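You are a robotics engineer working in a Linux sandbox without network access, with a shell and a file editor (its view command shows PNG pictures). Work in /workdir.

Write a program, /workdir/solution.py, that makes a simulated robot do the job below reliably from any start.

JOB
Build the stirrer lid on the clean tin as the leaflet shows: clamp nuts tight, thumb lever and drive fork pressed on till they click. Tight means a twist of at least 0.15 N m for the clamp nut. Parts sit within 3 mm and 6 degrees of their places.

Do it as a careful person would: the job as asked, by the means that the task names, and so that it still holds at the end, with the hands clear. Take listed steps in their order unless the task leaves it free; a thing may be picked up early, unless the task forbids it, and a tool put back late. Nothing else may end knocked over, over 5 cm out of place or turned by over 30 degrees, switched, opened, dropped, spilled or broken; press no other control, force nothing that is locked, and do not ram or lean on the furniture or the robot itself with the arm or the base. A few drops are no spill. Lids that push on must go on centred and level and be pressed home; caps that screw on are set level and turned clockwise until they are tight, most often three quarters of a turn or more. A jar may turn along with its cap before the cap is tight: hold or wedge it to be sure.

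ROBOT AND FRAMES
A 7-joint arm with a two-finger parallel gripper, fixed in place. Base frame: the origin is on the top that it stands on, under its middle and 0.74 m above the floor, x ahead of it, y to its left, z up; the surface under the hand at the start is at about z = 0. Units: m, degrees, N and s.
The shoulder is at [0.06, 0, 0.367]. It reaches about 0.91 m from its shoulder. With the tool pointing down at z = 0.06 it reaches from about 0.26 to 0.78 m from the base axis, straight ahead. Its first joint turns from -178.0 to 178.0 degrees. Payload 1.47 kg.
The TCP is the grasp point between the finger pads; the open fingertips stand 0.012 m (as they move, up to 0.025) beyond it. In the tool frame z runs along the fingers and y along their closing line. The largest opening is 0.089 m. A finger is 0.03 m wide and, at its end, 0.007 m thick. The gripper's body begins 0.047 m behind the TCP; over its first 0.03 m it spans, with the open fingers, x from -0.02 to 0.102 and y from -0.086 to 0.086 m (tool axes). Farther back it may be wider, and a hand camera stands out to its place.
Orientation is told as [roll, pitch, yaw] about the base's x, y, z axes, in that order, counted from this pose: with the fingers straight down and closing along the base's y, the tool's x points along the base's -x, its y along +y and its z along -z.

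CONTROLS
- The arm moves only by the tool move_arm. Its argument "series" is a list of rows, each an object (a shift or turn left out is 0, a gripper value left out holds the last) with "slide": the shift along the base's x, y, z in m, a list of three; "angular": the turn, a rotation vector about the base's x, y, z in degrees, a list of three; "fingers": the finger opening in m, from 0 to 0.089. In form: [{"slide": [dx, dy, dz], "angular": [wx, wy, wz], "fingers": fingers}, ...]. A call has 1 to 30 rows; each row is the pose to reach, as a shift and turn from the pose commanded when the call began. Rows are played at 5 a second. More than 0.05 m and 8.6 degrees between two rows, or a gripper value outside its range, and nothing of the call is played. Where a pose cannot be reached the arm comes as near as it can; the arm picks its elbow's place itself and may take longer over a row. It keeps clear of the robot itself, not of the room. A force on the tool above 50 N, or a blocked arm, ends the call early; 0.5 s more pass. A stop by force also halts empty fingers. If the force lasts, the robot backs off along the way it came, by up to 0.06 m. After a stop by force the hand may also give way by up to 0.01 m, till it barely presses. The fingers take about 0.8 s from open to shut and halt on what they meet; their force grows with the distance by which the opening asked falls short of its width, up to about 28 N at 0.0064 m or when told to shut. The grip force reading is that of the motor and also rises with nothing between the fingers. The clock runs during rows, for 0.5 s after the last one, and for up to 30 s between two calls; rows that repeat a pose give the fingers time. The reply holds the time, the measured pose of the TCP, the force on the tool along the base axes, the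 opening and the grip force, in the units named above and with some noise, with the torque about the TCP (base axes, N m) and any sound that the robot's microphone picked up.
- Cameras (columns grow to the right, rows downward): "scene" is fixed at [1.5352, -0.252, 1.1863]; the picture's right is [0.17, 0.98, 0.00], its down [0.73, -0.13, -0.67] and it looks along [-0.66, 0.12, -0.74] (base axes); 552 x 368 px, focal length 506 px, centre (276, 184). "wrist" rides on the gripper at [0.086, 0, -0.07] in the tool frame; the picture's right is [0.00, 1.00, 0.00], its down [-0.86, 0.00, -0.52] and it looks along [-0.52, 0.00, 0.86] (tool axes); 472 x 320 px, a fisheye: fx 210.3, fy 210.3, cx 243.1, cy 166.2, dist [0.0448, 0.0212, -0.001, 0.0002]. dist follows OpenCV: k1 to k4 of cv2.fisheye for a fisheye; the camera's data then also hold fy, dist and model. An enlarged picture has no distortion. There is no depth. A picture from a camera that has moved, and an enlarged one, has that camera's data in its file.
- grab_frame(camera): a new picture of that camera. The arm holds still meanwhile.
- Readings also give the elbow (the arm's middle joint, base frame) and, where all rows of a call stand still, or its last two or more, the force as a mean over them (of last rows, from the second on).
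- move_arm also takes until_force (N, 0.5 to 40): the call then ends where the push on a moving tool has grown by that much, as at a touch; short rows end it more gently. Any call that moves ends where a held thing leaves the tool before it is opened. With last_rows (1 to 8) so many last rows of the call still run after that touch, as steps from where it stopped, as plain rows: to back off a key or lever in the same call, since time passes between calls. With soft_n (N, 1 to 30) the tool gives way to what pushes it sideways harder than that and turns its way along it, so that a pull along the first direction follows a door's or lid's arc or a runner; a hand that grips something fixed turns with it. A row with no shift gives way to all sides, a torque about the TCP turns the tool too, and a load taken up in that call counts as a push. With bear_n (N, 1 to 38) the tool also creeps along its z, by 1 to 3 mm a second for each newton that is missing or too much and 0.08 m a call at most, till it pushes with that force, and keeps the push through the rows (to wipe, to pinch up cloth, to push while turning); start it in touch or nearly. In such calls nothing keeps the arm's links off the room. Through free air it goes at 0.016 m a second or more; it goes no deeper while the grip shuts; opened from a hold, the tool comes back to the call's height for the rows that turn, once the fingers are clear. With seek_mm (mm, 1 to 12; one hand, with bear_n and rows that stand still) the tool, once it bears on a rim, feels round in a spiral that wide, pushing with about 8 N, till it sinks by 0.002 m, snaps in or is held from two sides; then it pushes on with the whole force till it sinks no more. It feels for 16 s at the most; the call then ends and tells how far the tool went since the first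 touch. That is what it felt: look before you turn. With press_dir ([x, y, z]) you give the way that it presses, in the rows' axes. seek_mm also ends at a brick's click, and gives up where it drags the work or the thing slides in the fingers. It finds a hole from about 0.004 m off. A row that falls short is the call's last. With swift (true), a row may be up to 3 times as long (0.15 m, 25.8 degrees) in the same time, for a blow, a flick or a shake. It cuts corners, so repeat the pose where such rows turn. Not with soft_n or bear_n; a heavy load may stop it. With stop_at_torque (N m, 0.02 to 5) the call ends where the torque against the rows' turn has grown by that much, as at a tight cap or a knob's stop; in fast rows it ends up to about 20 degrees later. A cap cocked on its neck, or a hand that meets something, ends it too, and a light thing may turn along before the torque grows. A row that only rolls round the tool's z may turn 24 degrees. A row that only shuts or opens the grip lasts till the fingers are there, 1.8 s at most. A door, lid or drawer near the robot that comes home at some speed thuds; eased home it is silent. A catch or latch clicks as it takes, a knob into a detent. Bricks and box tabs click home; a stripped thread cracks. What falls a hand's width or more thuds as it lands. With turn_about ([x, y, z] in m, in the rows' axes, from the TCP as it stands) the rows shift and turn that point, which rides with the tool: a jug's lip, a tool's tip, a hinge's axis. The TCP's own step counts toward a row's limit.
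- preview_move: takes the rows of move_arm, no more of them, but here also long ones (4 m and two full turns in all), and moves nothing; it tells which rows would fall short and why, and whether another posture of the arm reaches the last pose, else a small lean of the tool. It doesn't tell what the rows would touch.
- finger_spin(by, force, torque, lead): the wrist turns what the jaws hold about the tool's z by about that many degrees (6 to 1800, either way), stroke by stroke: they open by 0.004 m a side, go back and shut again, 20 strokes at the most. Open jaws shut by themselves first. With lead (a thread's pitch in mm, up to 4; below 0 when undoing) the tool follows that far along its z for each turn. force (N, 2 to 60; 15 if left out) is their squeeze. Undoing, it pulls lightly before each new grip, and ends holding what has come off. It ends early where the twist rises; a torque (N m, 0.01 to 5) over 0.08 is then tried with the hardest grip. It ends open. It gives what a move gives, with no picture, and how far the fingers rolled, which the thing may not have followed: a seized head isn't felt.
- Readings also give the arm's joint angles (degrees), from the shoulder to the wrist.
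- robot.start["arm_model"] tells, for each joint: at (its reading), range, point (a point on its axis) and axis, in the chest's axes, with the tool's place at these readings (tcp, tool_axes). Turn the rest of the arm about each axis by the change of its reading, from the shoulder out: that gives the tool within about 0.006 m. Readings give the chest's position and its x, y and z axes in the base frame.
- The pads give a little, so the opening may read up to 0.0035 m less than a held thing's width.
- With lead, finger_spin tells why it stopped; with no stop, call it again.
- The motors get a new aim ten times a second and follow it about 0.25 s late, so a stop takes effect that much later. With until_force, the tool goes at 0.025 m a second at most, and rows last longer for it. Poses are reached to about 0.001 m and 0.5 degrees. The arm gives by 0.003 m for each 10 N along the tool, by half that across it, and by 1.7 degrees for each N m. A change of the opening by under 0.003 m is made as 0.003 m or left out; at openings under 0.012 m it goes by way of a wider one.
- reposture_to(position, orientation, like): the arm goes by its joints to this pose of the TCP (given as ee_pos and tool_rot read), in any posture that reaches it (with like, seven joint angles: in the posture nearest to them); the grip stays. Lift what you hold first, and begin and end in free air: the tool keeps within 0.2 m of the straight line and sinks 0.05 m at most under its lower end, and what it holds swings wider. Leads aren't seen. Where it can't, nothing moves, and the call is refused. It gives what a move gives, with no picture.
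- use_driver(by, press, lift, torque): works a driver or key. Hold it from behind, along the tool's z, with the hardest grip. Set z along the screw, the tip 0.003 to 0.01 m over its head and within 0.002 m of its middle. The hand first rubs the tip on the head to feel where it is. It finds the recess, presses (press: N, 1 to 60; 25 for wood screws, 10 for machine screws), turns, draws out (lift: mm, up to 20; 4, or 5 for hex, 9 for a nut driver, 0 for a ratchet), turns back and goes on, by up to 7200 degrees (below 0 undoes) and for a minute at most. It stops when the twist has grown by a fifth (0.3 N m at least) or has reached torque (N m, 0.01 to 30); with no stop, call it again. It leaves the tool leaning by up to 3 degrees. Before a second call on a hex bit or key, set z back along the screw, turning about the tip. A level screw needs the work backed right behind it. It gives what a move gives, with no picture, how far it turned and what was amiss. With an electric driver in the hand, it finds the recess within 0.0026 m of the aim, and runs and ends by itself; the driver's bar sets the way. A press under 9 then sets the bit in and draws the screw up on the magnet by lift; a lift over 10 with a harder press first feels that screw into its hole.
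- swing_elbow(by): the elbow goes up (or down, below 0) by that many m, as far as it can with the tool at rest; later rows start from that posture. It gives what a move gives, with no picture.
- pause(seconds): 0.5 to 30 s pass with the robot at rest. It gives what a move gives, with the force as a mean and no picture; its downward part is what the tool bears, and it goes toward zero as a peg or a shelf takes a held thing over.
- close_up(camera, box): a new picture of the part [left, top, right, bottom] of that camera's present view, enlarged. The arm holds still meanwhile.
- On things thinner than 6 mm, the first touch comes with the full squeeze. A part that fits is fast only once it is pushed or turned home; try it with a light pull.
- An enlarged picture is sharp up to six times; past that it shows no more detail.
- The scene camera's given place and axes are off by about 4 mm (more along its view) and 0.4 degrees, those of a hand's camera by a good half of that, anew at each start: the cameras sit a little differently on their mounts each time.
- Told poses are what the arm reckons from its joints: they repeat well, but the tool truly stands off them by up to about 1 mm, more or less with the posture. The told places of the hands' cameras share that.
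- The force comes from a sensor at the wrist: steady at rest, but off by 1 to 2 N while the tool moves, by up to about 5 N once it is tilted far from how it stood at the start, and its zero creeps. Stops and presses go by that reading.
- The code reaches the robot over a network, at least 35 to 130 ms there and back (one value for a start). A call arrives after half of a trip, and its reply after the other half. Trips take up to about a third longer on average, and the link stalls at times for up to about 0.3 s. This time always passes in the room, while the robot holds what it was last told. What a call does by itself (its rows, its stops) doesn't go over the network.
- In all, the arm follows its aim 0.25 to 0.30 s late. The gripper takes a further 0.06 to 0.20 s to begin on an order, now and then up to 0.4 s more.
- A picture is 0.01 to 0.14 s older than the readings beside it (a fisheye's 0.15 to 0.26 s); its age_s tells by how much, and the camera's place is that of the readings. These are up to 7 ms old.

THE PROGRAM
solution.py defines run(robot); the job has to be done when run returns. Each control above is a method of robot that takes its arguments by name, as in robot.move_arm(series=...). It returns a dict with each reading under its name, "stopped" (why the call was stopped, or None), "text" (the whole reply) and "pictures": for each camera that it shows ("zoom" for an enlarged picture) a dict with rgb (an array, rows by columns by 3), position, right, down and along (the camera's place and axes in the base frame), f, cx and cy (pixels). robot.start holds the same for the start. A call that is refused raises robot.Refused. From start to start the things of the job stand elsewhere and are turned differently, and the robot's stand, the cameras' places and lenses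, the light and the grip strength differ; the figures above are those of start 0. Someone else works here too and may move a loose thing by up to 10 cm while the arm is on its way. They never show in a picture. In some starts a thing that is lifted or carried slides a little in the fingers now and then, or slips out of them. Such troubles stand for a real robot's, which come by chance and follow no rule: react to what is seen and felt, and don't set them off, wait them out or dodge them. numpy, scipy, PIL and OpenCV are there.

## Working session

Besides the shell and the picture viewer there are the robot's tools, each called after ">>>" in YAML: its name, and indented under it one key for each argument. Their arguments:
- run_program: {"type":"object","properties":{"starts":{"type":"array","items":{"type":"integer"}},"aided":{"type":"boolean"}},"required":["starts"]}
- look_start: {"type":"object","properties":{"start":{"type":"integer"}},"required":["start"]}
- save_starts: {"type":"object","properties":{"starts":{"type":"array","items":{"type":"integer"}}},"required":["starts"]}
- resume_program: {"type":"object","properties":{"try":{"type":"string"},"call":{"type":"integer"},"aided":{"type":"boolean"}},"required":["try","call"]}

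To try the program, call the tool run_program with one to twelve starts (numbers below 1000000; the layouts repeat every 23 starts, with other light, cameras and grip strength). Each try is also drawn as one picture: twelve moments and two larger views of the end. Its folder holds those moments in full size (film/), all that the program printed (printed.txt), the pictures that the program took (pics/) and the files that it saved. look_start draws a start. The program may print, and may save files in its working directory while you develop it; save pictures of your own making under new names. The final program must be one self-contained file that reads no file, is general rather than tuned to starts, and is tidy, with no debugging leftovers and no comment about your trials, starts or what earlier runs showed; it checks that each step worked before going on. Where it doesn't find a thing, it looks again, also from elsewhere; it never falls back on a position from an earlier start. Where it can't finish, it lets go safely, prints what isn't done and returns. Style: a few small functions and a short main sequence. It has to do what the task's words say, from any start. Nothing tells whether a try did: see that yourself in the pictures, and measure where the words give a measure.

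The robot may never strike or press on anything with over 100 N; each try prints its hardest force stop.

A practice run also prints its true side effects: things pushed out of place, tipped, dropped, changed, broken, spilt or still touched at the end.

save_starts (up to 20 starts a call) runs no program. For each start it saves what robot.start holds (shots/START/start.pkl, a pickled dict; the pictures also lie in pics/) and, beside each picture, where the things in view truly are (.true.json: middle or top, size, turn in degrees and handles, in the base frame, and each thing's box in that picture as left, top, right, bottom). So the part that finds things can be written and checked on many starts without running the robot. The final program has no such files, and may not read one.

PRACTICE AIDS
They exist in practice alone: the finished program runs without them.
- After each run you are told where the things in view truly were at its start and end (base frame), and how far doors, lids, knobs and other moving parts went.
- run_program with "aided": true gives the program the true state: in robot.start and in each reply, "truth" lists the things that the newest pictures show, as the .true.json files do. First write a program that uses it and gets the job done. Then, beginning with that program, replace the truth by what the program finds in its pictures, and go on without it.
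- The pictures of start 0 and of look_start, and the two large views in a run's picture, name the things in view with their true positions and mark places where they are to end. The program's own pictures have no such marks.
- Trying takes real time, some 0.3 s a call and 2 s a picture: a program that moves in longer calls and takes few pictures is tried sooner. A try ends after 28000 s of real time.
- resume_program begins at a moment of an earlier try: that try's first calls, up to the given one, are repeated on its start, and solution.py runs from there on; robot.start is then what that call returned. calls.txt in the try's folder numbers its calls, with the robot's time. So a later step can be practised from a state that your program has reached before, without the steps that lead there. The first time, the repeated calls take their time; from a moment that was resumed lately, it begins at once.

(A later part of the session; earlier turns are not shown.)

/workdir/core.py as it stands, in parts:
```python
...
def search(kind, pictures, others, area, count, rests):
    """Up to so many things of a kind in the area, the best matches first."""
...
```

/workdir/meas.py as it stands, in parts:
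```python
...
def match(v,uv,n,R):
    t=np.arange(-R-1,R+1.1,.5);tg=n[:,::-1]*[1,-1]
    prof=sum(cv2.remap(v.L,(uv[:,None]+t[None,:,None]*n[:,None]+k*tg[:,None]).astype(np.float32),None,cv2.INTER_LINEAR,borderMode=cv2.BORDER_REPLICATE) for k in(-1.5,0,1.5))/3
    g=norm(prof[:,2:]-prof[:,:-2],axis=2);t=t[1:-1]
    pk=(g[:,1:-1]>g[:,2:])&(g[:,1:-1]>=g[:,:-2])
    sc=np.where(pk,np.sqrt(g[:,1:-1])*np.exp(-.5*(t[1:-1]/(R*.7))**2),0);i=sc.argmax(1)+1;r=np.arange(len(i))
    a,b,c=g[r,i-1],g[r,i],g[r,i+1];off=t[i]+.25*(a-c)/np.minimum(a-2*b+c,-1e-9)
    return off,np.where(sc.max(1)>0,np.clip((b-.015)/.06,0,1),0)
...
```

```bash
cd /workdir; cat > ev.py <<'E'
import sys,re,glob
d=glob.glob(f'runs/{sys.argv[1]}*')[0];lo,hi=(int(sys.argv[2]),int(sys.argv[3])) if len(sys.argv)>3 else (0,99999)
pat=sys.argv[4] if len(sys.argv)>4 else 'SLID|height|felt|SETBACK|SOUND|STEP|search|twists'
last=None
for l in open(d+'/detail.txt'):
    m=re.match(r'\[(\d+)\]\s+(.*)',l)
    if m and lo<=int(m[1])<=hi and re.search(pat,m[2]) and m[2]!=last:
        last=m[2];print(m[1],m[2].replace(', ',' ')[:170])
E
cat > lg.py <<'E'
import sys,re,glob
d=glob.glob(f'runs/{sys.argv[1]}*')[0]
for l in open(d+'/log.txt'):
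    if int(sys.argv[2])<=int(l.split()[0])<=int(sys.argv[3]) and 'close_up' not in l:
        l=re.sub(r'ft_force=\[[^]]*\] mean force','f',l);l=re.sub(r'ft_torque=\[[^]]*\]|t=[\d.]+ |\{\} |ee_pos=|tool_rot=|gripper_force=|; the commanded.*','',l)
        print(l.strip().replace(', ',' ').replace('move_arm','m').replace('reposture_to','R').replace('width=','w')[:190])
E
python3 ev.py 022_start0 176 250 'SLID|height|felt|SETBACK|SOUND|STEP|INSP|push|plan'; python3 lg.py 022_start0 212 232
```

```text
176 INSPECT lid [-0.6 0.0 -0.0 0.0 -0.0 -0.0] 0.63
176 STEP 2 seal
176 plan seal [619.2 -266.4 6.8] c0.2 w20 t0/0 to[530.1 -107.0 157.8] at[0.0 0.0 21.5]
204 height -1.6
213 INSPECT seal [-0.0 -0.2 32.3 0.5 0.3 -0.2] 0.82
218 push [0.2 -0.1 31.6] [-0.8 0.3 2.5]
219 push [0.4 -0.6 31.3] [-0.2 0.2 4.7]
220 push [0.6 -0.4 30.4] [-0.9 0.4 6.5]
221 push [0.6 -0.2 29.2] [-1.5 0.5 8.4]
222 push [0.8 -0.2 27.6] [-1.3 0.6 9.1]
223 push [0.6 -0.3 25.5] [-1.8 0.6 9.4]
224 push [0.5 -0.2 23.5] [-1.2 0.4 9.1]
225 push [0.5 -0.1 22.2] [-0.5 0.3 8.7]
226 push [0.6 -0.2 19.7] [-0.1 0.1 8.6]
227 push [0.6 -0.2 17.7] [-0.1 0.0 8.7]
228 push [0.5 -0.3 15.9] [-0.1 0.2 8.7]
229 push [0.6 -0.2 13.5] [-0.5 0.2 8.9]
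230 push [0.5 0.1 12.1] [-0.4 0.1 8.7]
231 push [0.7 -0.1 9.2] [-0.6 0.3 8.7]
232 push [0.6 -0.2 8.1] [-0.5 0.4 8.8]
233 push [0.4 -0.1 5.9] [-0.5 0.3 8.8]
234 push [0.5 -0.3 3.9] [-0.7 0.4 8.9]
235 push [0.7 -0.0 1.8] [-0.9 0.3 9.0]
236 push [0.6 0.2 0.3] [-1.5 0.4 10.0]
237 push [0.8 0.2 0.2] [-3.7 1.0 14.4]
238 push [1.7 -0.4 0.2] [-1.3 0.6 15.7]
239 push [1.9 -0.3 0.4] [-2.9 1.0 19.3]
240 SETBACK the arm stopped: stopped in row 3: the held thing left the tool; the commanded pose is now the measured one
247 INSPECT seal [0.5 -0.1 0.3 0.5 -0.2 0.0] 0.76
212 m rows=3 [523.5 -117.2 271.3] [0.1 -15.1 80.1] f=[0.04 0.16 0.12]  w26.9 0.0
214 m rows=1 [523.5 -117.2 271.3] [0.1 -15.1 80.1] f=[0.02 0.19 0.16]  w14.0 0.1
215 R rows=0 [530.4 -107.2 257.0] [0.0 0.0 135.4] ft_force=[-0.2 0.3 -0.1]  w14.0 0.0
216 m rows=3 [530.5 -107.1 255.7] [0.0 -0.1 135.2] f=[0.11 0.05 0.23]  w14.0 0.1
217 m {'until_force': 4} rows=17 [531.0 -107.3 228.9] [0.0 -0.1 135.2] ft_force=[0.1 0.0 0.2]  w14.0 0.0 STOP stopped in row 16: the force on the tool changed by as much as was asked
218 m rows=5 [530.6 -107.2 228.5] [0.0 -0.1 135.2] f=[-0.65 0.35 2.7]  w14.0 0.1
219 m rows=5 [530.8 -107.7 228.2] [-0.1 0.1 135.2] f=[-0.07 0.2 4.9]  w14.0 0.1
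220 m rows=5 [531.0 -107.5 227.3] [-0.1 0.1 135.2] f=[-0.78 0.48 6.76]  w14.0 0.3
221 m rows=5 [531.0 -107.3 226.1] [-0.1 0.1 135.2] f=[-1.4 0.54 8.58]  w14.0 0.3
222 m rows=5 [531.2 -107.3 224.5] [-0.2 0.2 135.2] f=[-1.23 0.68 9.3]  w14.0 0.1
223 m rows=5 [531.0 -107.4 222.4] [-0.2 0.2 135.2] f=[-1.73 0.65 9.67]  w14.0 0.0
224 m rows=5 [530.9 -107.3 220.4] [-0.2 0.2 135.2] f=[-1.13 0.49 9.34]  w14.0 0.0
225 m rows=5 [530.9 -107.2 219.1] [-0.2 0.2 135.2] f=[-0.41 0.33 8.9]  w14.0 0.0
226 m rows=5 [531.0 -107.3 216.6] [-0.2 0.2 135.2] f=[0.0 0.16 8.88]  w14.0 0.0
227 m rows=5 [531.0 -107.3 214.6] [-0.2 0.2 135.2] f=[-0.01 0.09 8.94]  w14.0 0.0
228 m rows=5 [530.9 -107.4 212.8] [-0.2 0.3 135.2] f=[0.0 0.23 8.95]  w14.0 0.0
229 m rows=5 [531.0 -107.3 210.4] [-0.2 0.3 135.2] f=[-0.35 0.29 9.09]  w14.0 0.1
230 m rows=5 [530.9 -107.0 209.0] [-0.2 0.3 135.2] f=[-0.34 0.18 8.9]  w14.0 0.1
231 m rows=5 [531.1 -107.2 206.1] [-0.2 0.2 135.2] f=[-0.47 0.35 8.91]  w14.0 0.1
232 m rows=5 [531.0 -107.3 205.0] [-0.2 0.2 135.2] f=[-0.42 0.45 9.03]  w14.0 0.0
```

```bash
cd /workdir && wc -l src/*.py && cat src/a_geom.py src/b_models.py
```

```text
  152 src/a_geom.py
  134 src/b_models.py
  245 src/c_vision.py
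  171 src/d_arm.py
  199 src/e_plan.py
  176 src/f_bench.py
  284 src/g_job.py
 1361 total
import itertools
from collections import namedtuple
from dataclasses import dataclass, field
from functools import lru_cache, partial

import cv2
import numpy as np
from numpy.linalg import inv, norm
from scipy.spatial.transform import Rotation

# Lengths are in mm and angles in degrees; a pose is a 4 x 4 matrix.

X, Y, Z = np.eye(3)


def pose(place=(0, 0, 0), turn=(0, 0, 0)):
    """Pose from a place and a rotation vector."""
    T = np.eye(4)
    T[:3, :3] = Rotation.from_rotvec(np.radians(turn)).as_matrix()
    T[:3, 3] = place
    return T


def turned(axis, angle):
    return pose(turn=axis * angle)


def turn_of(T):
    return np.degrees(Rotation.from_matrix(T[..., :3, :3]).as_rotvec())


def carry(T, points):
    """The points moved by a pose, or by each of several poses."""
    return points @ np.swapaxes(T[..., :3, :3], -1, -2) + (T[:3, 3] if T.ndim == 2 else T[:, None, :3, 3])


def raised(T, height):
    return pose(Z * height) @ T


def unit(v):
    return v / (norm(v, axis=-1, keepdims=True) + 1e-12)


# ---------------------------------------------------------------- shapes

def box(x, y, z, corner=0.0, frame=np.eye(4), sign=1):
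    """A block over three ranges, with rounded upright corners; sign -1 cuts it away."""
    low, high = np.transpose([x, y, z])
    return frame @ pose((low + high) / 2), np.abs(high - low) / 2, corner, sign


def rod(radius, z, x=0.0, y=0.0, frame=np.eye(4), sign=1):
    return box((x - radius, x + radius), (y - radius, y + radius), z, radius, frame, sign)


def outline(half, corner, step):
    """Points round a rounded rectangle, and their outward normals."""
    points, normals = [], []
    for k, (sx, sy) in enumerate([(1, 1), (-1, 1), (-1, -1), (1, -1)]):
        centre = (half[:2] - corner) * (sx, sy)
        arc = (np.arange(n := round(1.57 * corner / step)) + 0.5) / max(n, 1)
        for a in (k + arc) * np.pi / 2:
            normals.append((np.cos(a), np.sin(a)))
            points.append(centre + corner * np.array(normals[-1]))
        out = np.array([(0, 1), (-1, 0), (0, -1), (1, 0)][k])
        length = 2 * (half[k % 2] - corner)
        for s in (np.arange(n := int(np.ceil(length / step - 1e-6))) + 0.5) / max(n, 1):
            normals.append(out)
            points.append(centre + corner * out + s * length * np.array([-out[1], out[0]]))
    return np.pad(np.reshape(points, (-1, 2)), ((0, 0), (0, 1))), np.pad(np.reshape(normals, (-1, 2)), ((0, 0), (0, 1)))


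class Shape:
    """A union of blocks, less the cut ones. It knows its distance field and its edges."""

    def __init__(self, *blocks, step=2.0):
        frames, halves, corners, signs = map(np.array, zip(*blocks))
        self.blocks, self.step = blocks, step
        self.into = inv(frames).astype(np.float32)
        self.half, self.corner, self.solid = halves.astype(np.float32), corners.astype(np.float32), signs > 0
        rims, uprights = [], []
        for T, half, corner, sign in blocks:
            R = T[:3, :3]
            points, normals = outline(half, corner, step)
            for end in (-1, 1):
                rims.append(np.hstack([carry(T, points + end * half[2] * Z), normals @ R.T,
                                       np.tile(end * R[:, 2], (len(points), 1))]))
            count = int(np.ceil(2 * half[2] / step))
            centres = {(sx * (half[0] - corner) + 0.0, sy * (half[1] - corner) + 0.0) for sx in (-1, 1) for sy in (-1, 1)}
            for (x, y), z in itertools.product(centres, (np.arange(count) + 0.5) / count * 2 - 1):
                if corner == 0:
                    rims.append([np.r_[carry(T, np.array([x, y, z * half[2]])), R[:, 0], R[:, 1]]])
                elif sign > 0:
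                    uprights.append(np.r_[carry(T, np.array([x, y, z * half[2]])), R[:, 2], corner])
        point, a, b = np.split(np.vstack(rims), 3, axis=1)
        filled = sum(self.distance(point + 0.2 * (i * a + j * b)) < 0 for i in (-1, 1) for j in (-1, 1))
        self.points, self.tangents = point[filled % 2 == 1], np.cross(a, b)[filled % 2 == 1]
        self.uprights = np.reshape(uprights, (-1, 7))
        self.middle = (self.points.min(0) + self.points.max(0)) / 2
        self.radius = norm(self.points - self.middle, axis=1).max()
        cloud = np.random.default_rng(0).uniform(self.points.min(0), self.points.max(0), (3000, 3))
        self.core = cloud[self.distance(cloud) < -0.5][:60]

    def distance(self, points):
        """Signed distance, a little short of the true one off the corners."""
        p = np.reshape(points, (-1, 3)).astype(np.float32).T
        q = np.abs(self.into[:, :3, :3] @ p + self.into[:, :3, 3:]) - self.half[..., None]
        r = self.corner[:, None]
        x, y = q[:, 0] + r, q[:, 1] + r
        d = np.maximum(np.hypot(np.maximum(x, 0), np.maximum(y, 0)) + np.minimum(np.maximum(x, y), 0) - r, q[:, 2])
        d = np.maximum(d[self.solid].min(0), -d[~self.solid].min(0, initial=np.inf))
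        return d.reshape(np.shape(points)[:-1])

    def free_way(self, points, ends):
        """How far one gets from each point toward its end before entering the shape; infinite if all the way."""
        length = norm(ends - points, axis=1)
        rays, gone = (ends - points) / length[:, None], np.full(len(points), 0.6)
        hit, live = np.zeros(len(points), bool), np.arange(len(points))
        while len(live):
            d = self.distance(points[live] + rays[live] * gone[live, None])
            hit[live] = d < -0.08
            gone[live] += np.where(d < -0.08, d, np.maximum(d, np.minimum(0.5 * gone[live], 2)))
            live = live[~hit[live] & (gone[live] < length[live])]
        return np.where(hit, gone, np.inf)

    def hides(self, points, eye):
        return np.isfinite(self.free_way(points, eye))

    def edges(self, eye):
        """The edge points and their directions that are seen from the eye."""
        centre, axis, radius = np.split(self.uprights, [3, 6], axis=1)
        toward = eye - centre
        toward -= axis * np.sum(toward * axis, 1, keepdims=True)
        cos = np.minimum(radius / (norm(toward, axis=1, keepdims=True) + 1e-9), 1)
        sides = np.vstack([centre + radius * (cos * unit(toward) + s * np.sqrt(1 - cos ** 2) * unit(np.cross(axis, toward)))
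                           for s in (-1, 1)])
        bare = self.distance(sides) > -0.02
        points = np.vstack([self.points, sides[bare]])
        tangents = np.vstack([self.tangents, np.vstack([axis, axis])[bare]])
        seen = ~self.hides(points, eye) & (np.abs(np.sum(unit(eye - points) * tangents, 1)) < 0.97)
        return points[seen], tangents[seen]

    def skin(self, step):
        """Points all over the surface."""
        points = []
        for T, half, corner, _ in self.blocks:
            for inset in np.arange(0, half[:2].min(), step):
                ring = outline(half - inset, max(corner - inset, 0), step)[0]
                points += [carry(T, ring + z * Z) for z in np.linspace(-1, 1, 2 if inset else 2 + int(2 * half[2] / step)) * half[2]]
        points = np.vstack(points)
        return points[self.distance(points) > -0.1]


FINGERTIP = 25.0  # how far the nearly shut fingertips stand beyond the TCP


def fingertip(opening):
    return FINGERTIP - 56.3 + np.sqrt(56.3 ** 2 - (opening / 2 - 8.5) ** 2)


@lru_cache(None)
def finger_shape(opening):
    """The fingers and their links in the tool frame."""
    tip, y = fingertip(opening), opening / 2
    fingers = [box(x, (s * (y + y0), s * (y + y1)), z) for s in (-1, 1) for x, y0, y1, z in [
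        ((-16, 16), 0, 7, (tip - 41, tip)), ((-8.5, 8.5), 5, 13.5, (tip - 41, tip - 8)),
        ((-15, 15), 1, 19, (-50, tip - 40)), ((-9, 9), 10, 36, (-60, tip - 48))]]
    return Shape(*fingers, box((-9, 9), (-55 - 0.75 * y, 55 + 0.75 * y), (-85, tip - 55)), step=6)


PALM = Shape(box((-28, 35), (-54, 54), (-90, -45), 12), box((-39, 41), (-55, 55), (-155, -90), 20),
             box((-58, -30), (-28, 28), (-122, -77)), rod(45, (-290, -155)), box((35, 90), (-8, 8), (-135, -85)),
             box((-15, 15), (-15, 15), (-28, 4), frame=pose((86, 0, -70), (0, -31, 0))), step=8)
STAND = Shape(box((-137, 137), (-137, 213), (0, 100)), rod(68, (100, 370), 60), rod(35, (100, 900), -100, 165), step=20)
STUDS = [turned(Z, a) for a in (55, 125, -125, -55)]  # seen from the lid's middle, 44 mm out

JIG = Shape(box((-94.5, 115), (-75, 75), (0, 5.5)), rod(60, (5.5, 24)), rod(55.1, (24, 132)),
            rod(51, (12, 132), sign=-1), box((65.6, 77.3), (-19.5, 19.5), (5.5, 130), 1.5),
            *[rod(2.5, (130, 146.5), 71.5, y) for y in (-15, 15)], step=4)
PADDLE = Shape(rod(49.3, (0, 5)), rod(43, (0, 5), sign=-1), rod(7.1, (5, 49)), rod(3.95, (49, 181)),
               *[box((7, 44.5), (-1, 1), (-19, 19), frame=turned(Z, a) @ pose((0, 0, 25), (20, 0, 0))) for a in (0, 180)],
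               step=3)
LID = Shape(rod(50, (0, 10)), rod(57.8, (10, 13.8)), rod(12.75, (13.8, 32.3)), rod(4.45, (0, 32.3), sign=-1),
            box((-72.2, -19.7), (-16.6, 16.6), (13.8, 24.1)), box((-67.8, -23.4), (-13.55, 13.55), (19.9, 24.1), sign=-1),
            box((22.3, 37.5), (-7.6, 7.6), (13.8, 43.6), 1), box((26.3, 33.5), (-3.6, 3.6), (43.6, 52.7)),
            box((51.3, 124.2), (-10.6, 10.6), (10.2, 24.1), 2), rod(2.7, (24.1, 34.6), 61.9),
            *[rod(2.85, (13.8, 36.5), 44, frame=T) for T in STUDS],
            *[box((48, 56), (y - 1.2, y + 1.2), (13.8, 17), frame=T) for T in STUDS for y in (-10.5, 10.5)], step=2.5)
SEAL = Shape(rod(9.9, (0, 13.9)), rod(4.4, (0, 13.9), sign=-1), step=1.3)
CLAMP = Shape(box((-9, 21.8), (-7.85, 7.85), (0, 11.7)), box((15.7, 21.8), (-7.85, 7.85), (-11.7, 0)),
              rod(3.6, (0, 11.7), sign=-1), step=1.6)
NUT = Shape(rod(6.95, (0, 13.5)), rod(10.9, (13.5, 27)), rod(3.1, (0, 11), sign=-1), step=1.3)
SLIDE = Shape(box((-20.5, 20.5), (-11.85, 11.85), (0, 4.6)), box((-6.2, 6.2), (-5.85, 5.85), (4.6, 24), 1.5), step=1.6)
SPRING = Shape(rod(6.2, (0, 17)), rod(5.2, (0, 17), sign=-1), step=1.3)
LEVER = Shape(box((-9.5, 72.1), (-8.85, 8.85), (0, 11.5), 2), box((-4.4, 4.4), (-4.4, 4.4), (0, 11.5), sign=-1))
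FORK = Shape(rod(9, (0, 11)), rod(4.35, (0, 11), sign=-1), box((-23.8, 23.8), (-5.9, 5.9), (11, 18.9)),
             *[box((s * 17.3, s * 23.8), (-4.6, 4.6), (18.9, 29.2)) for s in (-1, 1)], step=1.6)
REST = Shape(box((-100, 100), (-13.5, 13.5), (0, 12)), step=4)
PAGE = pose((0, -96, 1.5), (-29.6, 0, 0))
LEAFLET = Shape(box((-210, 210), (-96, 96), (0, 1.5)), box((-210, 210), (0, 3), (0, 304), frame=PAGE),
                *[box((x + 0.8, x + 99.8), (-0.5, 0), (z + 0.8, z + 87.5), frame=PAGE)
                  for x in (-201.2, -100.6, 0, 100.6) for z in (7.5, 95.8, 184.1)],
                box((105, 196), (-1, 0), (12, 75), frame=PAGE), step=10)


def flats(axis, width, centre, half, cost=0):
    """A place for the pads: the closing direction, the width, and points on the plane midway between the faces."""
    grid = np.stack(np.meshgrid(*[np.linspace(-h, h, 7 if h else 1) for h in half]), -1).reshape(-1, 3)
    return [(axis, width, grid + centre, cost)]


def barrel(radius, centre, half, cost=0, every=15):
    """Places for the pads on an upright cylinder."""
    return [flats(carry(turned(Z, angle), X), 2 * radius, centre, Z * half, cost)[0] for angle in range(0, 180, every)]


@dataclass(eq=False)
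class Kind:
    """A sort of thing. The rests are the turns in which it can lie on the table, the usual one first."""
    name: str
    shape: Shape
    hue: float = None  # the angle of its tint from red toward yellow; grey things have none
    rests: list = field(default_factory=lambda: [(0, 0, 0)])
    fold: int = 1  # how often in a turn about its z it looks the same
    count: int = 1
    shiny: bool = False
    pinches: list = ()

    def __post_init__(self):
        turns = [pose(turn=turn) for turn in self.rests]
        spans = [carry(T, self.shape.points) for T in turns]
        self.rests = [pose(-(p.min(0) + p.max(0) * (1, 1, 0)) * (0.5, 0.5, 1)) @ T for T, p in zip(turns, spans)]

    def contrast(self, colours):
        """The channels in which its edges show best."""
        if self.shiny:
            return np.dstack([0.4 * colours[..., 0], np.tanh(colours[..., 1:] / 0.7)])
        return colours * np.float32([1.7, 1.3, 1.3])

    def paint(self, colours):
        """How well each colour suits it, from 0 to 1."""
        red, yellow = np.moveaxis(np.nan_to_num(colours[..., 1:]), -1, 0)
        strength = np.hypot(red, yellow)
        if self.hue is None:
            return np.clip((0.4 - strength) / 0.25, 0, 1)
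        off = np.abs((np.degrees(np.arctan2(yellow, red)) - self.hue + 180) % 360 - 180)
        return np.clip((strength - 0.12) / 0.15, 0, 1) * np.clip((22 - off) / 10, 0, 1)


ROUND = 24
KINDS = {kind.name: kind for kind in [
    Kind("jig", JIG),
    Kind("leaflet", LEAFLET),
    Kind("lid", LID, pinches=barrel(12.9, Z * 25, 6) + flats(Y, 15.6, (30, 0, 34), (6, 0, 8)) + flats(X, 15.6, (30, 0, 37), (0, 6, 5))
         + [pinch for T in STUDS for pinch in barrel(3, carry(T, 44 * X + 29 * Z), 7, 6, 30)]),
    Kind("clamp rest", REST, 58, fold=2),
    Kind("paddle", PADDLE, fold=2, pinches=barrel(4, Z * 165, 13)),
    Kind("lever", LEVER, -3, pinches=flats(Y, 18, (5, 0, 7), (12, 0, 4))),
    Kind("seal", SEAL, 180, fold=ROUND, pinches=barrel(10, Z * 8.5, 4.5)),
    Kind("clamp", CLAMP, 48, [(0, -26, 0)], count=4, pinches=flats(Y, 16, (6, 0, 7.5), (12, 0, 3.5))),
    Kind("nut", NUT, 78, [(0, -90, 0), (0, 0, 0)], ROUND, 4, shiny=True, pinches=barrel(11, Z * 22, 5)),
    Kind("slide", SLIDE, fold=2, pinches=flats(Y, 12, (0, 0, 17), (5, 0, 6)) + flats(X, 12.5, (0, 0, 17), (0, 4, 6))),
    Kind("fork", FORK, None, [(100.5, 0, 0), (0, 0, 0)], 2,
         pinches=flats(X, 48, (0, 0, 19), (0, 5, 7)) + flats(Y, 18, (0, 0, 7), (0, 0, 4)) + flats(X, 18, (0, 0, 5), (0, 0, 4), 2)),
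    Kind("spring", SPRING, fold=ROUND, pinches=barrel(6.3, Z * 12, 5))]}


@dataclass(eq=False)
class Thing:
    kind: Kind
    pose: np.ndarray
    score: float = 0.0  # how well it matched the pictures
    loose: bool = True

    @property
    def middle(self):
        return carry(self.pose, self.kind.shape.middle)

    @property
    def points(self):
        return carry(self.pose, self.kind.shape.points)

    def hides(self, points, eye):
        back = inv(self.pose)
        return self.kind.shape.hides(carry(back, points), carry(back, eye))
```

```bash
cd /workdir && cat src/c_vision.py src/d_arm.py
```

```text
# ---------------------------------------------------------------- seeing

@dataclass
class Camera:
    """What is learnt about the hand camera: its true pose seen from the told one, and the tint of the table."""
    mount: np.ndarray = field(default_factory=pose)
    white: np.ndarray = field(default_factory=lambda: np.zeros(2, np.float32))


class Picture:
    """A flat picture from the hand camera; its channels are brightness, red over green and green over blue, as logarithms."""

    def __init__(self, logs, told, camera, focal, centre, tool, opening):
        self.told, self.camera, self.focal, self.centre = told, camera, focal, centre
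        self.tool, self.opening, self.maps = tool, opening, {}
        logs = cv2.GaussianBlur(logs, (0, 0), 0.8)
        self.image = np.dstack([logs.mean(2), -np.diff(logs, axis=2)])

    @property
    def pose(self):
        return self.told @ self.camera.mount

    @property
    def eye(self):
        return self.pose[:3, 3]

    def project(self, points):
        seen = carry(inv(self.pose), points)
        return seen[..., :2] / np.maximum(seen[..., 2:], 1) * self.focal + self.centre

    def sample(self, pixels):
        """The colours at a table of pixels, with the table as white; not a number outside."""
        colours = cv2.remap(self.image, pixels.astype(np.float32), None, cv2.INTER_LINEAR, borderValue=(np.nan,) * 3)
        return colours - np.r_[np.float32(0), self.camera.white]

    def frames(self, points):
        pixels = self.project(points)
        return ((pixels > 3) & (pixels < np.subtract(self.image.shape[1::-1], 4))).all(1)

    def shows(self, points, others):
        """Which points lie in the picture, with neither the fingers nor other things in front."""
        shown, back, eye = self.frames(points), inv(self.tool), self.eye
        shown[shown] = ~finger_shape(round(self.opening) + 2).hides(carry(back, points[shown]), carry(back, eye))
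        for other in others:
            near = shown & (norm(np.cross(unit(points - eye), other.middle - eye), axis=1) < other.kind.shape.radius)
            if near.any():
                shown[near] = ~other.hides(points[near], eye)
        return shown

    def clues(self, kind, shrink):
        """At a smaller scale: eight maps of how clear an edge lies in each direction, and one of the kind's paint."""
        if self.maps.get("of") != (kind, shrink):
            small = cv2.resize(self.image, None, fx=1 / shrink, fy=1 / shrink, interpolation=cv2.INTER_AREA)
            small[..., 1:] -= self.camera.white
            dy, dx = np.nan_to_num(np.gradient(kind.contrast(small), axis=(0, 1)))
            xx, xy, yy = (cv2.GaussianBlur((a * b).sum(2), (0, 0), 0.8) for a, b in [(dx, dx), (dx, dy), (dy, dy)])
            maps = [np.maximum((xx - yy) * np.cos(a) + 2 * xy * np.sin(a), 0) / (xx + yy + 0.03 ** 2)
                    for a in np.arange(8, dtype=np.float32) * np.pi / 4]
            maps = np.array([*(cv2.GaussianBlur(m * m, (0, 0), 0.8) for m in maps), kind.paint(small)], np.float32)
            maps[:, [0, -1]] = maps[..., [0, -1]] = -1  # the border stands for all that is outside
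            self.maps = {"of": (kind, shrink), "clues": maps}
        return self.maps["clues"]

    def find_edges(self, kind, points, tangents, reach):
        """For edge points: the way across each, how far that way an edge is seen, how clear it is, and a pixel's size."""
        across, pixels = unit(np.cross(points - self.eye, tangents)), self.project(points)
        normal, along = (self.project(points + 0.01 * way) - pixels for way in (across, tangents))
        size = 0.01 / (norm(normal, axis=1) + 1e-9)
        reach = max(2, reach / np.median(size))
        steps = np.arange(-2 * round(reach) - 3, 2 * round(reach) + 4) / 2
        lines = pixels[:, None] + steps[:, None] * unit(normal)[:, None]
        profile = kind.contrast(sum(self.sample(lines + k * unit(along)[:, None]) for k in (-1.5, 0, 1.5)) / 3)
        slope = np.nan_to_num(norm(profile[:, 2:] - profile[:, :-2], axis=2))
        before, here, after, steps = slope[:, :-2], slope[:, 1:-1], slope[:, 2:], steps[2:-2]
        merit = np.sqrt(here) * np.exp(-(steps / reach) ** 2) * (here > after) * (here >= before)
        best = np.arange(len(points)), merit.argmax(1)
        shift = steps[best[1]] + 0.25 * (before - after)[best] / np.minimum((before - 2 * here + after)[best], -1e-9)
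        clear = np.clip((here[best] - 0.02) / 0.06, 0, 1) * (merit[best] > 0)
        return across, np.where(clear > 0, shift, 0) * size, clear, size


def seen_edges(thing, picture, others):
    """The thing's edge points and directions, in its own frame, that the picture should show."""
    if not picture.frames(thing.points).any():
        return np.zeros((2, 0, 3))
    points, tangents = thing.kind.shape.edges(carry(inv(thing.pose), picture.eye))
    shown = picture.shows(carry(thing.pose, points), [other for other in others if other is not thing])
    return points[shown], tangents[shown]


def painted(thing, pictures, others):
    """How much of the thing's outline is filled with its colour."""
    core, marks = carry(thing.pose, thing.kind.shape.core), [[0.5]]
    for picture in pictures:
        points = core[picture.shows(core, [other for other in others if other is not thing])]
        if len(points):
            marks.append(thing.kind.paint(picture.sample(picture.project(points)[None]))[0])
    return np.concatenate(marks).mean()


ON_TABLE = (20, 20, 0.5, 0.2, 0.2, 20)


def fit(thing, pictures, others, reach, spread=ON_TABLE, frame=None, mount_spread=(0,) * 6):
    """Moves the thing till its edges lie on those in the pictures, and scores the match from 0 to 1.

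    The spreads tell how far the thing (along and about the frame's axes) and the camera may be from where they are thought."""
    stiffness, camera = 0.1 / (np.r_[spread, mount_spread] + 1e-4) ** 2, pictures[0].camera
    frame = pose(thing.middle) if frame is None else frame
    start, axes, mount, change = inv(frame) @ thing.pose, frame[:3, :3], camera.mount, np.zeros(12)
    for turn, reach in enumerate(np.geomspace(reach, 0.6, 8)):
        if turn in (0, 4):
            views = [(picture, *seen_edges(thing, picture, others)) for picture in pictures]
            views = [view for view in views if len(view[1]) > 10]
        H, g, marks = np.diag(stiffness), -stiffness * change, []
        for picture, points, tangents in views:
            points, R = carry(thing.pose, points), picture.pose[:3, :3]
            across, shift, clear, size = picture.find_edges(thing.kind, points, tangents @ thing.pose[:3, :3].T, reach)
            J = np.hstack([across @ axes, np.radians(np.cross(points - carry(frame, change[:3]), across)) @ axes,
                           -across @ R, -np.radians(np.cross(points - picture.eye, across)) @ R])
            weight = clear / (1 + (shift / np.maximum(0.5 * reach, size)) ** 2) ** 2 / np.maximum(size / 0.4, 1) ** 2
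            weight *= min(1, 30 / len(points))
            H, g = H + J.T @ (J * weight[:, None]), g + J.T @ (weight * shift)
            marks.append(clear * np.exp(-0.5 * (shift / np.maximum(0.35, 0.8 * size)) ** 2))
        change += np.linalg.solve(H, g)
        thing.pose = frame @ pose(change[:3], change[3:6]) @ start
        camera.mount = mount @ pose(change[6:9], change[9:])
    thing.score = sum(map(np.sum, marks)) / (sum(map(len, marks)) + 0.1 * len(thing.kind.shape.points))
    return thing.score


def best_fit(thing, poses, pictures, others, spread, frame=None):
    """A copy of the thing, fitted from whichever of the poses leads to the best match."""
    trials, others = [Thing(thing.kind, T) for T in poses], [other for other in others if other is not thing]
    return max(trials, key=lambda trial: fit(trial, pictures, others, 3, spread, frame))


@lru_cache(None)
def sketch(shape, direction):
    """Some of the edges that are seen from a direction, which is given in whole numbers."""
    points, tangents = shape.edges(shape.middle + unit(np.array(direction) + 0.01) * max(300, 4 * shape.radius))
    some = np.random.default_rng(0).permutation(len(points))[:64]
    return points[some], tangents[some]


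def sweep(kind, turns, spots, picture, shrink):
    """For such a thing at some neighbouring spots in each of the turns: the match, and the share that is in the picture."""
    maps, spot, core = picture.clues(kind, shrink), spots.mean(0), kind.shape.core[:16]
    height, width = maps.shape[1:]
    lens = np.c_[np.eye(3, 2) * picture.focal, np.r_[picture.centre + 0.5, shrink]] / shrink @ inv(picture.pose)[:3]
    shifts, results = np.float32(lens[:, :3] @ (spots - spot).T)[:, None], []
    turns = pose(spot) @ turns
    for T, toward in zip(lens @ turns, unit((inv(turns) @ np.r_[picture.eye, 1])[:, :3] - kind.shape.middle)):
        points, tangents = sketch(kind.shape, tuple(np.round(4 * toward)))
        seen, ahead = carry(T, np.vstack([points, core])), tangents @ T[:, :3].T
        along = ahead * seen[:len(points), 2:] - seen[:len(points)] * ahead[:, 2:]
        layers = np.full((len(seen), 1), 8, np.int32)
        layers[:len(points), 0] = np.round(np.arctan2(along[:, 1], along[:, 0]) / np.pi * 8 + 4) % 8
        x, y, z = shifts + np.float32(seen).T[..., None]
        u, v = (np.clip(a / np.maximum(z, 1), 0, size - 1).astype(np.int32) for a, size in [(x, width), (y, height)])
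        edges, paint = np.split(maps.take((layers * height + v) * width + u), [len(points)])
        results.append([np.maximum(edges, 0).mean(0) * np.abs(paint).mean(0) ** 2, (edges >= 0).mean(0)])
    return np.transpose(results, (1, 2, 0))


def promising(kind, points, picture, shrink, window):
    """Which points have the kind's paint near them and, if it is grey, crossing edges."""
    maps, framed = np.maximum(picture.clues(kind, shrink), 0), picture.frames(points)
    good = cv2.blur(maps[8], (5, 5)) > 0.3
    if kind.hue is None:
        edges = np.array([cv2.blur(m, (2 * window, 2 * window)) for m in maps[:8]])
        good = (np.minimum(edges[:4], edges[4:]).max(0) > 0.018) & (cv2.blur(maps[8], (window, window)) > 0.7)
    u, v = (picture.project(points[framed]) / shrink - 0.5).astype(int).T
    framed[framed] = good[v, u]
    return framed


def guesses(kind, rest, pictures, others, area, count):
    """The likeliest poses of such a thing at rest in a level area given by two corners, and how far off they may be."""
    low, high = np.array(area, float)
    girth = norm(carry(rest, kind.shape.points)[:, :2], axis=1).max()
    step = np.clip(girth / 13, 2, 8)
    spots = np.stack(np.meshgrid(*map(np.arange, low[:2], high[:2], (step, step)), low[2]), -1).reshape(-1, 3)
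    lift = Z * min(carry(rest, kind.shape.middle)[2], 25)
    yaws = np.arange(0, 360 / (kind.fold if abs(rest[2, 2]) > 0.99 else 1), min(10, 100 * step / girth))
    turns = np.array([turned(Z, yaw) @ rest for yaw in yaws])
    scales = [picture.focal / norm((low + high) / 2 - picture.eye) for picture in pictures]
    shrinks = [max(1, round(step * scale / 2.6)) for scale in scales]
    likely = np.array([promising(kind, spots + lift, picture, shrink, round(girth * scale / shrink))
                       for picture, scale, shrink in zip(pictures, scales, shrinks)])
    spots, likely = spots[likely.any(0)], likely[:, likely.any(0)]
    framed, shown = np.array([(p.frames(spots + lift), p.shows(spots + lift, others)) for p in pictures]).transpose(1, 0, 2)
    keep = (likely & shown).sum(0) > 0.6 * shown.sum(0)
    spots, open_to = spots[keep], (shown | ~framed)[:, keep]
    sums, cells = np.zeros((2, len(spots), len(turns))), np.floor(spots[:, :2] / max(120, 2 * girth)) @ (1000, 1)
    for (picture, shrink, here), cell in itertools.product(zip(pictures, shrinks, open_to), np.unique(cells)):
        group = here & (cells == cell)
        if any(picture.frames(spots[group] + girth * way / 2).any() for way in (X, -X, Y, -Y)):
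            sums[:, group] += sweep(kind, turns, spots[group], picture, shrink)
    scores, best = sums[0] / (sums[1] + 0.4), []
    while len(best) < count and scores.max(initial=0) > 0.02:
        spot, turn = np.unravel_index(scores.argmax(), scores.shape)
        best.append(pose(spots[spot]) @ turns[turn])
        scores[np.ix_(norm(spots - spots[spot], axis=1) < 4 * step, np.cos(np.radians(yaws - yaws[turn])) > 0.8)] = 0
        scores[norm(spots - spots[spot], axis=1) < girth] *= 0.8
    return best, step


def overlap(thing, other):
    """Whether two things would lie in each other."""
    return any(np.mean(a.kind.shape.distance(carry(inv(a.pose) @ b.pose, b.kind.shape.core)) < 0) > 0.1
               for a, b in [(thing, other), (other, thing)])


def surroundings(thing, margin, pictures, others):
    """The colours seen on the level on which the thing lies, a margin away from it."""
    points = thing.points
    ring = np.unique(np.argmax(points[:, :2] @ outline(np.ones(3), 1, 0.1)[0][:, :2].T, 0))
    ring = points[ring] + margin * unit((points[ring] - thing.middle) * (1, 1, 0))
    ring[:, 2] = points[:, 2].min()
    return np.vstack([p.sample(p.project(ring)[None])[0, p.shows(ring, [thing, *others])] for p in pictures])


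def on_table(thing, pictures, others):
    """How far what lies round the thing has the table's grey, and not the colour of the floor."""
    return np.r_[KINDS["jig"].paint(surroundings(thing, 10, pictures, others)), 0.5].mean()


def search(kind, pictures, others, area, count, rests):
    """Up to so many things of a kind in the area, the best matches first."""
    trials, found = [], []
    for rest in rests:
        poses, step = guesses(kind, rest, pictures, others, area, 2 + 3 * count)
        for T in poses:
            trials.append(trial := Thing(kind, T))
            fit(trial, pictures, others, 1.3 * step)
            trial.score *= painted(trial, pictures, others) * on_table(trial, pictures, others)
    for picture in pictures:
        picture.maps = {}
    for thing in sorted(trials, key=lambda trial: -trial.score):
        if len(found) < count and not any(overlap(thing, other) for other in [*found, *others]):
            found.append(thing)
    return found


# ---------------------------------------------------------------- the arm

DOWN = turned(Y, 180)  # the tool when tool_rot reads zero


class Kinematics:
    def __init__(self, start):
        model, chest = start["arm_model"], np.array(start["chest position"]) * 1000
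        self.zero = np.radians(model["at"])
        self.low, self.high = np.radians(model["range"]).T
        self.points, self.axes = np.array(model["point"]) * 1000 + chest, unit(np.array(model["axis"]))
        self.tool = pose(np.array(model["tcp"]) * 1000 + chest)
        self.tool[:3, :3] = np.transpose(model["tool_axes"])
        self.shoulder = self.points[0]

    def forward(self, joints):
        """For rows of joint angles (radians): the tool's poses, and the joints' places and axes."""
        R, shift, points, axes = np.eye(3), np.zeros((len(joints), 3)), [], []
        for point, axis, angle in zip(self.points, self.axes, (joints - self.zero).T[..., None, None]):
            points.append(R @ point + shift)
            axes.append(R @ axis + 0 * shift)
            K = np.cross(np.eye(3), axis)
            R = R @ (np.eye(3) + np.sin(angle) * K + (1 - np.cos(angle)) * (K @ K))
            shift = points[-1] - R @ point
        T = np.tile(np.eye(4), (len(joints), 1, 1))
        T[:, :3, :3], T[:, :3, 3] = R, shift
        return T @ self.tool, np.stack(points, 1), np.stack(axes, 1)

    def solve(self, poses, joints, rounds):
        """Damped least squares from the given joints; tells also which poses were reached with room to spare."""
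        ease = np.array([1, 1, 0.25, 1, 1, 1, 3])
        for _ in range(rounds):
            T, points, axes = self.forward(joints)
            error = np.hstack([poses[:, :3, 3] - T[:, :3, 3], 5 * turn_of(poses @ inv(T))])
            J = ease * np.concatenate([np.cross(axes, T[:, None, :3, 3] - points), 286 * axes], 2).transpose(0, 2, 1)
            Jt = J.transpose(0, 2, 1)
            step = ease * (Jt @ np.linalg.solve(J @ Jt + 300 * np.eye(6), error[..., None]))[..., 0]
            joints = joints + step / np.maximum(1, np.abs(step[:, :6]).max(1, keepdims=True) / 0.4)
            joints[:, 3] = np.maximum(joints[:, 3], np.radians(ELBOW_LIMIT))
        joints[:, 6] = (joints[:, 6] + np.pi) % (2 * np.pi) - np.pi
        spare = np.radians([10, 5, 10, 3, 10, 8, 8])
        inside = (joints > self.low + spare) & (joints < self.high - spare)
        return joints, (norm(error, axis=1) < 1) & inside.all(1) & (joints[:, 5] < np.radians(140))

    def postures(self, poses):
        """An elbow-up posture for each pose, and whether it reaches."""
        poses = np.reshape(poses, (-1, 4, 4))
        joints, found = np.zeros((len(poses), 7)), np.zeros(len(poses), bool)
        for wrist in (70, -50):
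            todo = np.flatnonzero(~found)
            if len(todo):
                seed = np.tile(np.radians([0, 20, 0, 100, 0, wrist, 0.0]), (len(todo), 1))
                away = poses[todo, :3, 3] - 200 * poses[todo, :3, 2] - self.shoulder
                seed[:, 0] = np.arctan2(away[:, 1], away[:, 0])
                slip = inv(self.forward(seed)[0]) @ poses[todo]
                seed[:, 6] = np.arctan2(slip[:, 1, 0] - slip[:, 0, 1], slip[:, 0, 0] + slip[:, 1, 1])
                joints[todo], found[todo] = self.solve(poses[todo], seed, 25)
                found[todo] &= np.abs(joints[todo, 4]) < np.radians(110)
        return joints, found


ELBOW_LIMIT = 36  # the elbow is kept bent by this much, short of the stretched arm
CAMERA = pose((86, 0, -70), (0, -31.16, 0)) @ turned(Z, 90)  # the nominal hand camera in the tool frame


def between(a, b, share):
    """The pose that lies this share of the straight way from a to b."""
    T = pose(turn=share * turn_of(b @ inv(a))) @ a
    T[:3, 3] = a[:3, 3] + share * (b[:3, 3] - a[:3, 3])
    return T


class Arm:
    """The robot's controls in mm and poses, with the last readings."""

    def __init__(self, robot):
        self.robot, self.model = robot, Kinematics(robot.start)
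        self.lens = robot.start["pictures"]["wrist"]
        self.camera, self.clicks = Camera(), 0
        self.note(robot.start)
        self.aim = self.pose  # the pose that is commanded

    def note(self, reply):
        self.reply, self.opening = reply, reply["width"] * 1000
        self.pose = pose(np.array(reply["ee_pos"]) * 1000)
        self.pose[:3, :3] = Rotation.from_euler("xyz", reply["tool_rot"], degrees=True).as_matrix() @ DOWN[:3, :3]
        self.joints = np.radians(reply["joint angles"])
        self.force = np.array(reply.get("mean force", reply["ft_force"]))
        self.clicks += any(sound in str(reply.get("heard")) for sound in ("snap", "click"))
        return reply

    def line(self, goal, step=30.0, **options):
        """A straight move in rows of so many mm; tells why it stopped early, or None."""
        length = norm(goal[:3, 3] - self.aim[:3, 3])
        count = int(np.ceil(max(length / step, norm(turn_of(goal @ inv(self.aim))) / 7, 1)))
        way = [between(self.aim, goal, k / count) for k in range(1, count + 1)] + [goal] * 2
        for part in np.array_split(way, 1 + len(way) // 31):
            rows = [{"slide": list((T[:3, 3] - self.aim[:3, 3]) / 1000), "angular": list(turn_of(T @ inv(self.aim)))} for T in part]
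            stopped = self.note(self.robot.move_arm(series=rows, **options))["stopped"]
            self.aim = self.pose if stopped else part[-1]
            if stopped:
                return stopped
        if length > 2 and norm(self.force) < 3 and norm((self.pose - goal)[:3, 3]) > 0.7:
            self.aim = self.pose
        return None

    def swing(self, joints):
        """A move by the joints; tells why it stopped early, or None."""
        goal = self.model.forward(joints[None])[0][0]
        angles = Rotation.from_matrix((goal @ DOWN)[:3, :3]).as_euler("xyz", degrees=True)
        try:
            reply = self.robot.reposture_to(position=list(goal[:3, 3] / 1000), orientation=list(angles), like=list(np.degrees(joints)))
        except self.robot.Refused:
            return self.line(goal)
        stopped = self.note(reply)["stopped"]
        self.aim = self.pose if stopped else goal
        return stopped

    def roll(self, angle, drop=0.0, step=22.0, **options):
        """Turns the upright tool clockwise while it sinks by so many mm; tells why it stopped early, or None."""
        count, place = int(np.ceil(abs(angle) / step)), self.aim[:3, 3]
        rows = [{"slide": [0, 0, -share * drop / 1000], "angular": [0, 0, -share * angle]}
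                for share in [*np.arange(1, count + 1) / count, 1, 1]]
        stopped = self.note(self.robot.move_arm(series=rows, **options))["stopped"]
        self.aim = self.pose if stopped else pose(place - drop * Z, -angle * Z) @ pose(-place) @ self.aim
        return stopped

    def feel(self):
        """Lets the held thing feel round for the hole below it."""
        self.note(self.robot.move_arm(series=[{}, {}], bear_n=6, seek_mm=4, press_dir=[0, 0, -1]))
        self.aim = self.pose

    def grip(self, opening):
        self.note(self.robot.move_arm(series=[{"fingers": opening / 1000}]))

    def wait(self, seconds=0.5):
        self.note(self.robot.pause(seconds=seconds))

    def fisheye(self, x, y):
        """The pixel of the hand camera for the direction (x, y, 1)."""
        radius = max(np.hypot(x, y), 1e-9)
        angle = np.arctan(radius)
        scale = angle * np.polyval([*self.lens["dist"][::-1], 1], angle ** 2) / radius
        return self.lens["cx"] + self.lens["f"] * scale * x, self.lens["cy"] + self.lens["fy"] * scale * y

    def photo(self, low, high, focal):
        """One flat picture of the directions from low to high, put together from close-ups."""
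        low, high = np.array(low, float), np.array(high, float)
        size = np.maximum(np.round((high - low) * focal).astype(int), 16)
        counts = np.ceil(size / 520).astype(int)
        span = (high - low) / counts
        rows, columns = self.lens["rgb"].shape[:2]
        image = np.full((size[1], size[0], 3), np.nan, np.float32)
        for tile in itertools.product(*map(range, counts)):
            (x, y), half = low + (np.array(tile) + 0.5) * span, 0.53 * span.max()
            (left, v0), (right, v1) = self.fisheye(x - half, y), self.fisheye(x + half, y)
            left, right = np.clip([left, right], (0, 20), (columns - 20, columns))
            row = np.clip((v0 + v1) / 2, 8, rows - 8)
            zoom = self.robot.close_up(camera="wrist", box=[left, row - 8, right, row + 8])["pictures"]["zoom"]
            shift = (low + 0.5 / focal) * zoom["f"] + (zoom["cx"] - 0.5, zoom["cy"] - 0.5)
            piece = cv2.warpAffine(np.log(zoom["rgb"] + np.float32(12)), np.c_[zoom["f"] / focal * np.eye(2), shift], size,
                                   flags=cv2.INTER_LINEAR | cv2.WARP_INVERSE_MAP, borderValue=(np.nan,) * 3)
            shared = (piece - image)[np.isfinite(piece + image).all(2)]
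            if len(shared):
                piece -= np.median(shared, 0)  # each close-up has its own exposure
            image = np.where(np.isnan(image), piece, image)
        told = pose(np.array(zoom["position"]) * 1000)
        told[:3, :3] = Rotation.from_matrix(np.transpose([zoom["right"], zoom["down"], zoom["along"]])).as_matrix()
        return Picture(image, told, self.camera, focal, -low * focal - 0.5, self.pose, self.opening)
```

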